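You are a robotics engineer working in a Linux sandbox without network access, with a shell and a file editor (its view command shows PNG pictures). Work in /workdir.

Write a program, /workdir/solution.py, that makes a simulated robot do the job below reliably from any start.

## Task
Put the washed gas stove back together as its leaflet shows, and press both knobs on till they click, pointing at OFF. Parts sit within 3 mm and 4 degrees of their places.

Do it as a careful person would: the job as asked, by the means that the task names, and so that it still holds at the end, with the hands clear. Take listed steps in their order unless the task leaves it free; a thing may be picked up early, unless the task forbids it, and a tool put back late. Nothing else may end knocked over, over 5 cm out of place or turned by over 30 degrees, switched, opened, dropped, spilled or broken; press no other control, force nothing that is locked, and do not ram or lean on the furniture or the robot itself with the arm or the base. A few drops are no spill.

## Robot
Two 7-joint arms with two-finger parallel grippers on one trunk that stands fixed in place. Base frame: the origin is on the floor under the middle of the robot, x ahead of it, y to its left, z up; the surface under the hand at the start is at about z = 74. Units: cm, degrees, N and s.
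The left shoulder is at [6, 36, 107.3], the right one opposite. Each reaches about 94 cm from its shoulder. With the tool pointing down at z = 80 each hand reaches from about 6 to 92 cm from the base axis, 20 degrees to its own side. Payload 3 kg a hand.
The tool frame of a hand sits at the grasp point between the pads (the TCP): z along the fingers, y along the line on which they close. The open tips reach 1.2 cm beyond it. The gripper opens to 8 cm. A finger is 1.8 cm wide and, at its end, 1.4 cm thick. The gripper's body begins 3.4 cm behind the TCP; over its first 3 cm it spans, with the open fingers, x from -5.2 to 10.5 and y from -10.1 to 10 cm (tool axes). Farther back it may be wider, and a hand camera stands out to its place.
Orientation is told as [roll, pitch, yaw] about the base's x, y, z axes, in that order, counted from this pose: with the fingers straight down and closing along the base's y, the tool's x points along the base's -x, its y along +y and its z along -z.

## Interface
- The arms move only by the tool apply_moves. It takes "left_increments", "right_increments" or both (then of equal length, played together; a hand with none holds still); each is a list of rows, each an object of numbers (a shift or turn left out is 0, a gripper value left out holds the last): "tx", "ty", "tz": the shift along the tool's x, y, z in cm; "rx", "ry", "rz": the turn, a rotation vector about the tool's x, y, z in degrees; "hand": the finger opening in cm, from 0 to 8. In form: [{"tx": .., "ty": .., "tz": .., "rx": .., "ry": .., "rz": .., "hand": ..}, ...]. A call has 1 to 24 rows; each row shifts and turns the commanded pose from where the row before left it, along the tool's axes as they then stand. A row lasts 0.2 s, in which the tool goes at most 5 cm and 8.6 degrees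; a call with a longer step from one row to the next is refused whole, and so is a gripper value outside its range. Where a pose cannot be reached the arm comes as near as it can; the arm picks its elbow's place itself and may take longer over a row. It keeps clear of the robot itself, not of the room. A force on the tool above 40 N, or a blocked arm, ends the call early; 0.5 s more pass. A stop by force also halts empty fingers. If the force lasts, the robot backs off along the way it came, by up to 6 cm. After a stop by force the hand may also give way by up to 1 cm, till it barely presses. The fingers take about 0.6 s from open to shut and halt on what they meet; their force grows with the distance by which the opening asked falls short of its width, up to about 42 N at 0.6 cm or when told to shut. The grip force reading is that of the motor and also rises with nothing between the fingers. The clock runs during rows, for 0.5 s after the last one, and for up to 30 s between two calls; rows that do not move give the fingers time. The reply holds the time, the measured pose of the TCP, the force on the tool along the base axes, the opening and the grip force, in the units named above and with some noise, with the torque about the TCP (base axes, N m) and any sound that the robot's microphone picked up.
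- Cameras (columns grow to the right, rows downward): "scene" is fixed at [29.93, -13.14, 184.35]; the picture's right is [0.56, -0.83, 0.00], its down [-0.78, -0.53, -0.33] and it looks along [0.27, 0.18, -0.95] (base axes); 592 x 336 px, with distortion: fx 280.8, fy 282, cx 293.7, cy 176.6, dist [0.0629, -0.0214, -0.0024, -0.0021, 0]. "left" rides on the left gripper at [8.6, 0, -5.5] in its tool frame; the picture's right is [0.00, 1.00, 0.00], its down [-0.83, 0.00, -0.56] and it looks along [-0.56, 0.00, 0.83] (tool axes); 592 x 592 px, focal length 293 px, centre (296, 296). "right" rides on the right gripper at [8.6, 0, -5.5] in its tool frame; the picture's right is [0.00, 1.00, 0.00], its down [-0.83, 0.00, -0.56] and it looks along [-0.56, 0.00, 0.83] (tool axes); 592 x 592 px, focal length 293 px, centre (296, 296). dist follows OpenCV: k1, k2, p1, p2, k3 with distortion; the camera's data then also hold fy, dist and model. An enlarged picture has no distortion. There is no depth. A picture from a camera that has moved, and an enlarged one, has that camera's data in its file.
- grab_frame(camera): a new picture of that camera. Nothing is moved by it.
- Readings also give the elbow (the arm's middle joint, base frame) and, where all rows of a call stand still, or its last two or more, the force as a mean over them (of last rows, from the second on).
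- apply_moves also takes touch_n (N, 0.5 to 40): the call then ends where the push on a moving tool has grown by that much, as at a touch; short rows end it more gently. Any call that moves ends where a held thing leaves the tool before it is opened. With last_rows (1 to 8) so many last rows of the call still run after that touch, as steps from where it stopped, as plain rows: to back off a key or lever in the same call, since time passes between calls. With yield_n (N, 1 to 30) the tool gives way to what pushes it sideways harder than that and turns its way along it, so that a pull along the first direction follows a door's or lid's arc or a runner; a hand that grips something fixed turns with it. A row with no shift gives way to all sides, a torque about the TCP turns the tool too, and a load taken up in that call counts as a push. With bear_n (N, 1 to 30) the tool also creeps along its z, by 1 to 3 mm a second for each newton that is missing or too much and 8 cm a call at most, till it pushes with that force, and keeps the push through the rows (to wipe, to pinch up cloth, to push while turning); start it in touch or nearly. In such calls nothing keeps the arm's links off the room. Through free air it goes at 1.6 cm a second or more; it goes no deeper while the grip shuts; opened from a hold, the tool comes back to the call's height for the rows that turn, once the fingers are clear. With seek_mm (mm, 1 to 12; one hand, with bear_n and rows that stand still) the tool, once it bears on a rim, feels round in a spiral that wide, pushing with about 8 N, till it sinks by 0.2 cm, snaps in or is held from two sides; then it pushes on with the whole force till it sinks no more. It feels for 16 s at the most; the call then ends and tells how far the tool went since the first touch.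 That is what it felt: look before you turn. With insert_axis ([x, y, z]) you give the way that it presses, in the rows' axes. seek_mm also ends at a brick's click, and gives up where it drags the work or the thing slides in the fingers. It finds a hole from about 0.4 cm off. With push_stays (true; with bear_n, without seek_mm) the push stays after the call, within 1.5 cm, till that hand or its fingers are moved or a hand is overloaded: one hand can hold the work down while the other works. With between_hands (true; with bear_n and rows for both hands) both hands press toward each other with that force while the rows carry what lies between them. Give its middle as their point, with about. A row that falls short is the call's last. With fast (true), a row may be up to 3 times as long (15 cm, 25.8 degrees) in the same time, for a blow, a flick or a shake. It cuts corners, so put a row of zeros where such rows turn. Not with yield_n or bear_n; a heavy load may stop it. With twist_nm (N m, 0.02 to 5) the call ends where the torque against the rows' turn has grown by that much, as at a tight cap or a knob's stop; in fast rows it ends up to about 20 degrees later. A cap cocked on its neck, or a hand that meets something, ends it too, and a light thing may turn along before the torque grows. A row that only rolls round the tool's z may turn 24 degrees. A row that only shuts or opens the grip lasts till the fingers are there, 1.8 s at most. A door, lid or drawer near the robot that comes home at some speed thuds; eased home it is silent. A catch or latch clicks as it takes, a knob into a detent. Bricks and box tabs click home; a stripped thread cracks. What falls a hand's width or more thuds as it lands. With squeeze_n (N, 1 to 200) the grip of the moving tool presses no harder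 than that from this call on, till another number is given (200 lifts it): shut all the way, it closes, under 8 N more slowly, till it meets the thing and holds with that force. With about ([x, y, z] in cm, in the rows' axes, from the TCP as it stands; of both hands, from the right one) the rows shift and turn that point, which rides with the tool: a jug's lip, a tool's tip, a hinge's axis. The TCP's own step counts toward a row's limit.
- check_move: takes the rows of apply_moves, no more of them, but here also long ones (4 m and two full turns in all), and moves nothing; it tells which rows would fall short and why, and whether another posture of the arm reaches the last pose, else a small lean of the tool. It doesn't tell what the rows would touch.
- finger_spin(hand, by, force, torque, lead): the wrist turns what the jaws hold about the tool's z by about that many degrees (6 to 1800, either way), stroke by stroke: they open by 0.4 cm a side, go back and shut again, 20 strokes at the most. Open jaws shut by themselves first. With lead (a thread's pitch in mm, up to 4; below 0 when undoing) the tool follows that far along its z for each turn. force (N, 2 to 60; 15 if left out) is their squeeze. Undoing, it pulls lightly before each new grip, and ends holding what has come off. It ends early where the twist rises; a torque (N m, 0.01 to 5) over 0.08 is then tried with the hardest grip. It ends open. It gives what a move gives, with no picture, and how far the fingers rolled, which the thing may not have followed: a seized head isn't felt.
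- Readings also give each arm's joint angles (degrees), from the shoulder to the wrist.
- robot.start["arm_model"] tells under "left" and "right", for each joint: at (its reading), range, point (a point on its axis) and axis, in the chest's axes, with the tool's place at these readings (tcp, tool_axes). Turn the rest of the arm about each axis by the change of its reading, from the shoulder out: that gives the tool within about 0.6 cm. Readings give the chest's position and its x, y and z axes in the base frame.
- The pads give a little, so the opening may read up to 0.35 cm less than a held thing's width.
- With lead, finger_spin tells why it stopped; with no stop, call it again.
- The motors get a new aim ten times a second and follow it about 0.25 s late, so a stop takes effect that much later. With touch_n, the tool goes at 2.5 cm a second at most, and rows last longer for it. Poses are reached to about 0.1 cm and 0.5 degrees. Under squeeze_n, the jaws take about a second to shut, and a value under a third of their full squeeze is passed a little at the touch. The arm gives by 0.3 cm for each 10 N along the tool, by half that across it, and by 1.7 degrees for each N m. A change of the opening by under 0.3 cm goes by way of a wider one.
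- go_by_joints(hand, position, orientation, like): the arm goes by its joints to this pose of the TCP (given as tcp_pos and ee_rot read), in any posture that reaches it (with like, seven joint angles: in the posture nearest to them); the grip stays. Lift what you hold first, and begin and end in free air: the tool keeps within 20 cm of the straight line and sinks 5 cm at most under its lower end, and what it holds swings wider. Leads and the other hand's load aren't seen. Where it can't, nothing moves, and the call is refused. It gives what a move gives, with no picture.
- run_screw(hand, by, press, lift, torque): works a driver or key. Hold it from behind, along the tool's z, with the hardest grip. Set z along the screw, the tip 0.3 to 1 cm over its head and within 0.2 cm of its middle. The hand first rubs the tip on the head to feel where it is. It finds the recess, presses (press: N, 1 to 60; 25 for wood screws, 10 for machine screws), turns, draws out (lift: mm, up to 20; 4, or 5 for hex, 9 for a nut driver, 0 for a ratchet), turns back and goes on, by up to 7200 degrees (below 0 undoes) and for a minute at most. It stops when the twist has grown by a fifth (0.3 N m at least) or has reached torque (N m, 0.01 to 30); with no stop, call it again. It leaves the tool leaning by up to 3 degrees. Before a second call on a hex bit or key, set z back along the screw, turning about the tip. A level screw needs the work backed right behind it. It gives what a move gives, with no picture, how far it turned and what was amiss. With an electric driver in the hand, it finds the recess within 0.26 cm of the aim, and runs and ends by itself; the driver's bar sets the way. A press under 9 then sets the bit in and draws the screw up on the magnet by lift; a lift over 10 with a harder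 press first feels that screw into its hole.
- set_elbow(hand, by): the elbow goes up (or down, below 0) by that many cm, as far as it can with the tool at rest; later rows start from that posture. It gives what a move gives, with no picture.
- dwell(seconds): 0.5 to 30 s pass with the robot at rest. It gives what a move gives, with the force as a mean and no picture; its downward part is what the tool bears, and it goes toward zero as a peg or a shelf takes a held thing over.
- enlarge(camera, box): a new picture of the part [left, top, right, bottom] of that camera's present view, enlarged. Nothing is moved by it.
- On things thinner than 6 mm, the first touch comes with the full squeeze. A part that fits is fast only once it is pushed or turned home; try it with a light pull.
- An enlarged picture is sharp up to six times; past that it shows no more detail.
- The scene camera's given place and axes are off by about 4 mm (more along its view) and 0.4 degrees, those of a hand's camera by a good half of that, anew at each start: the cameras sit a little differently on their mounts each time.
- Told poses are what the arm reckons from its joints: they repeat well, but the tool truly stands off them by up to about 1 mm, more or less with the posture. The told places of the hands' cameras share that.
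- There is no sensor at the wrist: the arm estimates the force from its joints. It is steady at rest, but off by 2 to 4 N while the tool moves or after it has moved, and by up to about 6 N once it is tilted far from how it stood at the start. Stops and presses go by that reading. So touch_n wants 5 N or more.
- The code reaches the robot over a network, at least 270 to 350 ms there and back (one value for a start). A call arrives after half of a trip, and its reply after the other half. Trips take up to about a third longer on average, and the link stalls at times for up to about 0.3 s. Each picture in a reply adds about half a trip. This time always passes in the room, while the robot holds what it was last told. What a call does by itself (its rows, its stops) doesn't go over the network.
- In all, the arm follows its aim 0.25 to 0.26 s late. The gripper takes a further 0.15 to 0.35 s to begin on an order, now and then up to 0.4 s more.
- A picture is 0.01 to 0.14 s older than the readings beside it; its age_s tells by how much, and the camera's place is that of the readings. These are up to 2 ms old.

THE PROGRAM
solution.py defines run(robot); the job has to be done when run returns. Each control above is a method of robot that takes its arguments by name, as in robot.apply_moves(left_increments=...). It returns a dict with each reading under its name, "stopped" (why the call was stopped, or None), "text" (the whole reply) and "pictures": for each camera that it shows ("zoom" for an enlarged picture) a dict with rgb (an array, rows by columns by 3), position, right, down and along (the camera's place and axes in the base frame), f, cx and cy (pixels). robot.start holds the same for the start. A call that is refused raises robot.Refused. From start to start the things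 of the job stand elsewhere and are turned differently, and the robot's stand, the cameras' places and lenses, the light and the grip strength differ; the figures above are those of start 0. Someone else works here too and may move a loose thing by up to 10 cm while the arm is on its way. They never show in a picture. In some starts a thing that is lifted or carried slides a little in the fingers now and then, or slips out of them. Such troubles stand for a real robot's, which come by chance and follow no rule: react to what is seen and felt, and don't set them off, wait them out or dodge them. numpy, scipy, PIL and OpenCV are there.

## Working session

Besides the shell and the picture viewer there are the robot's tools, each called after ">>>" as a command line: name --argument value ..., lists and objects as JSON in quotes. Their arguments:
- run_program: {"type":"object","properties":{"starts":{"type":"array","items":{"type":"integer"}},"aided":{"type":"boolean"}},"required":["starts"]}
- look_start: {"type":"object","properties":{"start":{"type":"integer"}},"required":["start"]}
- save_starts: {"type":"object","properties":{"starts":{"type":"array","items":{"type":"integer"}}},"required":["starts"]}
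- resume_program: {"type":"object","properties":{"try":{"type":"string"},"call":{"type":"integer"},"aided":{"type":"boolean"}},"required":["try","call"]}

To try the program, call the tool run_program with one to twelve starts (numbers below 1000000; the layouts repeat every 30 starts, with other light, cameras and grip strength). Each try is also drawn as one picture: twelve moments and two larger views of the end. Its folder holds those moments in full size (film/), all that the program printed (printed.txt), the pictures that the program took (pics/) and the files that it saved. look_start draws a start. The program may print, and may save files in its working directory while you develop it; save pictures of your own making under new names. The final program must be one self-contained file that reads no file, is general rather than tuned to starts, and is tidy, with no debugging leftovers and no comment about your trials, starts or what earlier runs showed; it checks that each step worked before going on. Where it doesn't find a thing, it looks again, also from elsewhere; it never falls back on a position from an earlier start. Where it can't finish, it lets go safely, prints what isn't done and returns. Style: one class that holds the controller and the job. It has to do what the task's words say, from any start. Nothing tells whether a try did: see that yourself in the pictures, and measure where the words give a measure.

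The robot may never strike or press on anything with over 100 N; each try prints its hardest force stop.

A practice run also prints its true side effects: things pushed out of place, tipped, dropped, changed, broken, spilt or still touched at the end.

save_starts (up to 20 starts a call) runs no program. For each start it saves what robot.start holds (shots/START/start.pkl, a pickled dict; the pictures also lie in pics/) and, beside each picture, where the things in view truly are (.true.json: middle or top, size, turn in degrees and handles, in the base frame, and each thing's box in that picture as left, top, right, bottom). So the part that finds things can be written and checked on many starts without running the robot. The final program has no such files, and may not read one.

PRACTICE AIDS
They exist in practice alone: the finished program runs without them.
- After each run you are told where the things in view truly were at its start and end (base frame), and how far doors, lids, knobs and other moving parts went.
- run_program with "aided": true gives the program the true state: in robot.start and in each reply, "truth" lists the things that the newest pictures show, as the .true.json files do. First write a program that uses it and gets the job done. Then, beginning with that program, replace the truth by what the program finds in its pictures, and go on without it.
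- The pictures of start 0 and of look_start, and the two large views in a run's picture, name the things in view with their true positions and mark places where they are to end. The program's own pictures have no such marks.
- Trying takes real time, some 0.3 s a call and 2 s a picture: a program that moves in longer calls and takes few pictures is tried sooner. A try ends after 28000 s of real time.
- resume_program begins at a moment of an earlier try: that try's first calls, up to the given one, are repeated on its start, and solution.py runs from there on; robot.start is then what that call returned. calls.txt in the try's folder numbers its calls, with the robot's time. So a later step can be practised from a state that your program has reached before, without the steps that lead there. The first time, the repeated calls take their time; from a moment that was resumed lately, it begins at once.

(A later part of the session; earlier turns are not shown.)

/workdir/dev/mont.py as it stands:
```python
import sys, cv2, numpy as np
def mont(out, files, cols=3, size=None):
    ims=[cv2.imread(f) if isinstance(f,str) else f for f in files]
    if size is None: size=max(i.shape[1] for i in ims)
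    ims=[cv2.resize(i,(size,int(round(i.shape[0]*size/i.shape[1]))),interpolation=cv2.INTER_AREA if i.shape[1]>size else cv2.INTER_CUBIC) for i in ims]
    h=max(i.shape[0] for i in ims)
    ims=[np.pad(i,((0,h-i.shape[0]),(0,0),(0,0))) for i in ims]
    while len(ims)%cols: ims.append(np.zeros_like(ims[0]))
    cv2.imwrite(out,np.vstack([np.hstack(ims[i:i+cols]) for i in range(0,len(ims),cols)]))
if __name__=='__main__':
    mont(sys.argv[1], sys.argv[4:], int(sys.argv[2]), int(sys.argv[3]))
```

```bash
cd /workdir && cat dev/load.py dev/mock.py dev/k2.py dev/p1.py; ls runs; ls runs/008_start0* | head -30; free -m; nproc; df -h /workdir
```

```text
import sys, pickle, json, time, glob
exec(open('/workdir/src/a_geometry.py').read()+open('/workdir/src/b_vision.py').read()+open('/workdir/src/c_job.py').read())
sys.path.insert(0,'/workdir/dev')
from mont import mont
NAMES={'drip ring':DRIP_RING,'burner base':BURNER_BASE,'brass flame ring':FLAME_RING,'burner ring cover':RING_COVER,'brass crown':CROWN,'crown cover':CROWN_COVER,'pan support':SUPPORT,'stove knob':KNOB,'gas stove':STOVE}
BYNAME={s.name:s for s in list(NAMES.values())+[BURNER]}
def F(T): return '(%.2f %.2f %.2f h%.1f l%.1f)' % (*T[:3, 3], heading(T), lean(T))
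def true_pose(t):
    s=NAMES[t['name']]; c=t['centre']
    if s is STOVE: return frame((c[0]+.72,c[1],74))
    return frame((c[0],c[1],t['foot_top_z'][0]),(0,0,t['yaw']+90))
def overlay(view,things,others=(),im=None,col=(0,255,0)):
    if im is None:
        im=view.rgb[...,::-1].copy(); im[view.open==0]//=2
    e=visible_edges(view,things,others)
    if len(e):
        for u,v in project(view,e[:,:3]): cv2.circle(im,(int(u*8),int(v*8)),4,col,-1,cv2.LINE_AA,3)
    return im
def pics_of(run):
    return sorted(f for f in glob.glob(run+'/pics/*.png'))
def load_view(run,i):
    d=pickle.load(open(f'{run}/v{i:03d}.pkl','rb'))
    if 'jpg' in d: rgb=cv2.imdecode(d['jpg'],1)[...,::-1].copy()
    else:
        fs=[f for f in pics_of(run) if not f.split('/')[-1].startswith('000_')]
        rgb=cv2.imread(fs[i])[...,::-1].copy()
    v=make_view(dict(d['picture'],rgb=rgb),d['mount'],d['tool'],d['width']); v.d=d; v.id=i
    return v
def mock_job(start):
    j=StoveJob(SimpleNamespace(start=pickle.load(open(f'/workdir/shots/{start}/start.pkl','rb'))))
    return j
def truth_of(i):
    T=[]
    for c in ('scene','left','right'):
        for t in json.load(open(f'/workdir/shots/{i}/pics/000_{c}.true.json'))['things']:
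            if not any(u['name']==t['name'] and norm(np.subtract(u['centre'],t['centre']))<0.5 for u in T): T.append(t)
    return T
def refit(run,k,spread=None):
    f=pickle.load(open(run+'/fits.pkl','rb'))[k]
    vs=[load_view(run,i) for i in f['views']]
    for v,c in zip(vs,f['cams']): v.camera=c
    f['things']=[(BYNAME[n],p) for n,p in f['things']]; f['others']=[(BYNAME[n],p) for n,p in f['others']]
    return f,vs
def crop(v,things,others,r,size=400):
    s,p=things[0]; c=project(v,(p@(0,0,s.height/2,1))[None,:3])[0]; h=v.f*r/norm(v.camera[:3,3]-p[:3,3]); k=size/2/h
    M=np.array([[k,0,size/2-k*c[0]],[0,k,size/2-k*c[1]]])
    im=cv2.warpAffine(v.rgb[...,::-1].copy(),M,(size,size),flags=cv2.INTER_CUBIC)
    e=visible_edges(v,things,others)
    if len(e):
        for u,w in project(v,e[:,:3])@M[:,:2].T+M[:,2]: cv2.circle(im,(int(u*8),int(w*8)),5,(0,255,0),-1,cv2.LINE_AA,3)
    return im
"""Kinematic mock with truth in place of vision: catches logic errors only."""
exec(open('/workdir/dev/load.py').read())
rng=np.random.default_rng(int(sys.argv[2]))
P=float(sys.argv[3])
class R:
    class Refused(Exception): pass
    def __init__(s,i):
        s.start=pickle.load(open(f'/workdir/shots/{i}/start.pkl','rb'))
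        s.things=[[NAMES[t['name']],true_pose(t)] for t in truth_of(i) if t['name'] in NAMES]
        s.st=[p for a,p in s.things if a is STOVE][0]
        j=StoveJob(s); s.T={h:j.tool(h) for h in SIDE}; s.w={h:8. for h in SIDE}; s.held={h:None for h in SIDE}; s.t=0; s.n=0
    def reply(s,stopped=None,heard=None):
        r=dict(stopped=stopped,text='',heard=heard,t=s.t,pictures={})
        for h in SIDE:
            r[h+'_tcp_pos']=s.T[h][:3,3].tolist(); r[h+'_ee_rot']=Rotation.from_matrix((s.T[h]@DOWN)[:3,:3]).as_euler('xyz',degrees=True).tolist()
            r[h+'_width']=s.w[h]; r[h+'_finger_force']=40 if s.held[h] else 0; r[h+'_ft_force']=[0,0,0]; r[h+'_joint angles']=s.start[h+'_joint angles']; r[h+'_elbow']=s.start[h+'_elbow']
        return r
    def drop(s,th):
        tip=rng.choice([0,0,0,15,90,180] if th[0].radius<3 else [0,0,0,15,180]) 
        a=spin(rng.uniform(0,360))@frame(turn=(0,tip,0))@spin(rng.uniform(0,360))
        a[:2,3]=th[1][:2,3]+rng.normal(size=2)*2
        sk=moved(a,th[0].skin); H=surface_heights(sk[:,:2],[tuple(t) for t in s.things if t is not th],74.)
        a[2,3]=(H-sk[:,2]).max(); th[1]=a; print('     DROP',th[0].name,F(a))
    def apply_moves(s,left_increments=None,right_increments=None,**k):
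        s.n+=1; heard=None
        for h,rows in (('left',left_increments),('right',right_increments)):
            if not rows: continue
            assert len(rows)<=24
            for r in rows:
                d=[r.get(x,0) for x in ('tx','ty','tz')]; t=[r.get(x,0) for x in ('rx','ry','rz')]
                assert norm(d)<=5 and norm(t)<=8.6,(d,t)
                s.T[h]=s.T[h]@frame(d,t); s.t+=.2
                if 'hand' in r:
                    assert 0<=r['hand']<=8
                    if r['hand']==0:
                        c=min(s.things,key=lambda th:distance_to(th[0],th[1],s.T[h][None,:3,3]+.6*s.T[h][:3,2])[0] if th[0] is not STOVE else 9)
                        s.held[h]=(c,inv(s.T[h])@c[1]); s.w[h]=c[0].width
                    else:
                        s.w[h]=r['hand']
                        if s.held[h]:
                            th=s.held[h][0]; s.held[h]=None
                            for p,at in STEPS:
                                if p is th[0] and norm((s.st@at-th[1])[:3,3])<p.slide+.7: th[1][:3,3]=(s.st@at)[:3,3]
                if s.held[h]:
                    th=s.held[h][0]; th[1]=s.T[h]@s.held[h][1]
                    if k.get('touch_n',0)>15: heard='snap'
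                    elif rng.random()<P/40:
                        s.held[h]=None; s.w[h]=0; s.drop(th); return s.reply('left the tool')
        return s.reply(None,heard)
    def go_by_joints(s,hand,position,orientation,like=None):
        T=frame(position); T[:3,:3]=Rotation.from_euler('xyz',orientation,degrees=True).as_matrix(); s.T[hand]=T@DOWN
        if s.held[hand]: s.held[hand][0][1]=s.T[hand]@s.held[hand][1]
        return s.reply()
    def grab_frame(s,camera): return dict(pictures={camera:camera},stopped=None,text='')
    def enlarge(s,camera,box):
        assert 0<=box[0]<box[2]<=592 and 0<=box[1]<box[3]<=592,box
        return dict(pictures={'zoom':camera},stopped=None,text='')
r=R(int(sys.argv[1]))
def make_view(picture,mount,tool,width): return SimpleNamespace(camera=tool@CAMERA,told=tool@CAMERA,open=np.ones((592,592),np.uint8),f=293,centre=np.array([296,296.]))
def stereo_points(a,b): return np.zeros((0,3))
def without(v,s): return v
def colour_fits(*a): return True
def best_turn(s,p,v,per): return p
def mine(shape): return [p for a,p in r.things if a is shape or (shape is BURNER and a is STOVE)]
def scan(shape,view,att,low,high,others=(),count=6): return [(1,p) for p in mine(shape) if lean(p)<3 and p[2,3]<74.4 and (p[:2,3]>low).all() and (p[:2,3]<high).all()]
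def rummage(shape,views,point,solids,floor,reach=9): return [p for p in mine(shape) if norm(p[:2,3]-point[:2])<reach]
def fit(things,views,spread,others=(),pivot=None):
    s,p=things[0]; q=min(mine(s),key=lambda q:norm(q[:3,3]-p[:3,3]))
    if norm(q[:3,3]-p[:3,3])>1 or lean(inv(p)@q)>12: return p,.1
    return (q if getattr(s,'period',1) else q@spin(-heading(inv(p)@q))),.8
class J(StoveJob):
    def calibrate(s,h): return True
    def plan(s,part,pose,*a,**k):
        x=super().plan(part,pose,*a,**k); print('plan',part.name,F(pose),len(a[0].poses),x[0],x[0] and F(x[1]@DOWN),flush=True); return x
J(r).run(); print(r.n,r.t)
exec(open('/workdir/dev/load.py').read())
POINTER=SimpleNamespace(**{**vars(KNOB),'edges':np.vstack(KNOB.marks),'walls':[]})
for run in ('runs/008_start0','runs/008_start3','runs/008_start4'):
  fs=pickle.load(open(run+'/fits.pkl','rb')); n=0
  for k,f in enumerate(fs):
    if f['things'][0][0]!='knob' or f['who'] not in ('pick','in_hand','inspect') or f['result'][1]<.6 or (run[-1]=='0' and k>252): continue
    f,vs=refit(run,k); p=f['result'][0]
    t=min([t for t in vs[-1].d['truth'] if t['name']=='stove knob'],key=lambda t:norm(np.array(t['centre'])-p[:3,3]))
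    r,q=fit([(POINTER,p)],vs,(.08,.08,0,0,0,8),pivot=p@frame((.87,0,2.3)))
    print(run[-1],k,f['who'],'true',wrap(t['yaw']+90),'body %.1f'%heading(p),'pointer %.1f q%.2f'%(heading(r),q),(inv(p)@r@frame((.87,0,2.3)))[:2,3].round(3),'rel %.0f'%wrap(heading(vs[0].d['tool']@DOWN)-heading(p)))
f,vs=refit('runs/008_start0',102); f2,vs2=refit('runs/008_start0',219)
mont('dev/o.png',[crop(v,[(KNOB,g['result'][0])],g['others'],2.2,600) for g,w in ((f,vs),(f2,vs2)) for v in w[:1]],2)
exec(open('/workdir/dev/load.py').read())
for i in map(int,sys.argv[1:]):
    j=mock_job(i)
    T=truth_of(i)
    st=[true_pose(t) for t in T if t['name']=='gas stove']; st=st[0] if st else frame((75.3,11,74))
    j.stove={h:st for h in SIDE}
    out=[];used=[]
    for part,place in STEPS:
        c=[true_pose(t) for k,t in enumerate(T) if NAMES.get(t['name']) is part]
        if part is KNOB: c=c[len(used):]; used.append(1)
        if c:
            pose=c[0]
            hand,grasp=j.plan(part,pose,place,[])
            d=min(norm((pose[:3,3]-j.shoulder[h])[:2]) for h in SIDE)
            if hand is None: out.append('%s NONE d%.0f (%.0f %.0f)'%(part.name[:7],d,*pose[:2,3]))
            else:
                pl=j.placings(hand,part,place,inv(grasp))[0]
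                out.append('%s %s d%.0f t%.0f %.1f/%.1f'%(part.name[:7],hand[0],d,lean(grasp@DOWN),j.strain(hand,pose@grasp),pl[0]))
        else: out.append(part.name[:7]+' ?')
        j.placed.append((part,place))
    print(i,st[:2,3].round(),' | '.join(out),flush=True)
002_start0
003_start0
004_start0
005_start0
006_start0
007_start0
007_start1
007_start2
007_start3
008_start0
008_start1
008_start11
008_start2
008_start3
008_start4
008_start5
008_start6
008_start7
008_start8
calls.txt
film
film.png
fits.pkl
job.pkl
log.txt
pics
printed.txt
solution.py
v000.pkl
v001.pkl
v002.pkl
v003.pkl
v004.pkl
v005.pkl
v006.pkl
v007.pkl
v008.pkl
v009.pkl
v010.pkl
v011.pkl
v012.pkl
v013.pkl
v014.pkl
v015.pkl
v016.pkl
v017.pkl
v018.pkl
v019.pkl
v020.pkl
               total        used        free      shared  buff/cache   available
Mem:            3984         332        3476          13         396        3652
Swap:              0           0           0
2
Filesystem      Size  Used Avail Use% Mounted on
/dev/vda        252G  1.9G   80G   3% /
```

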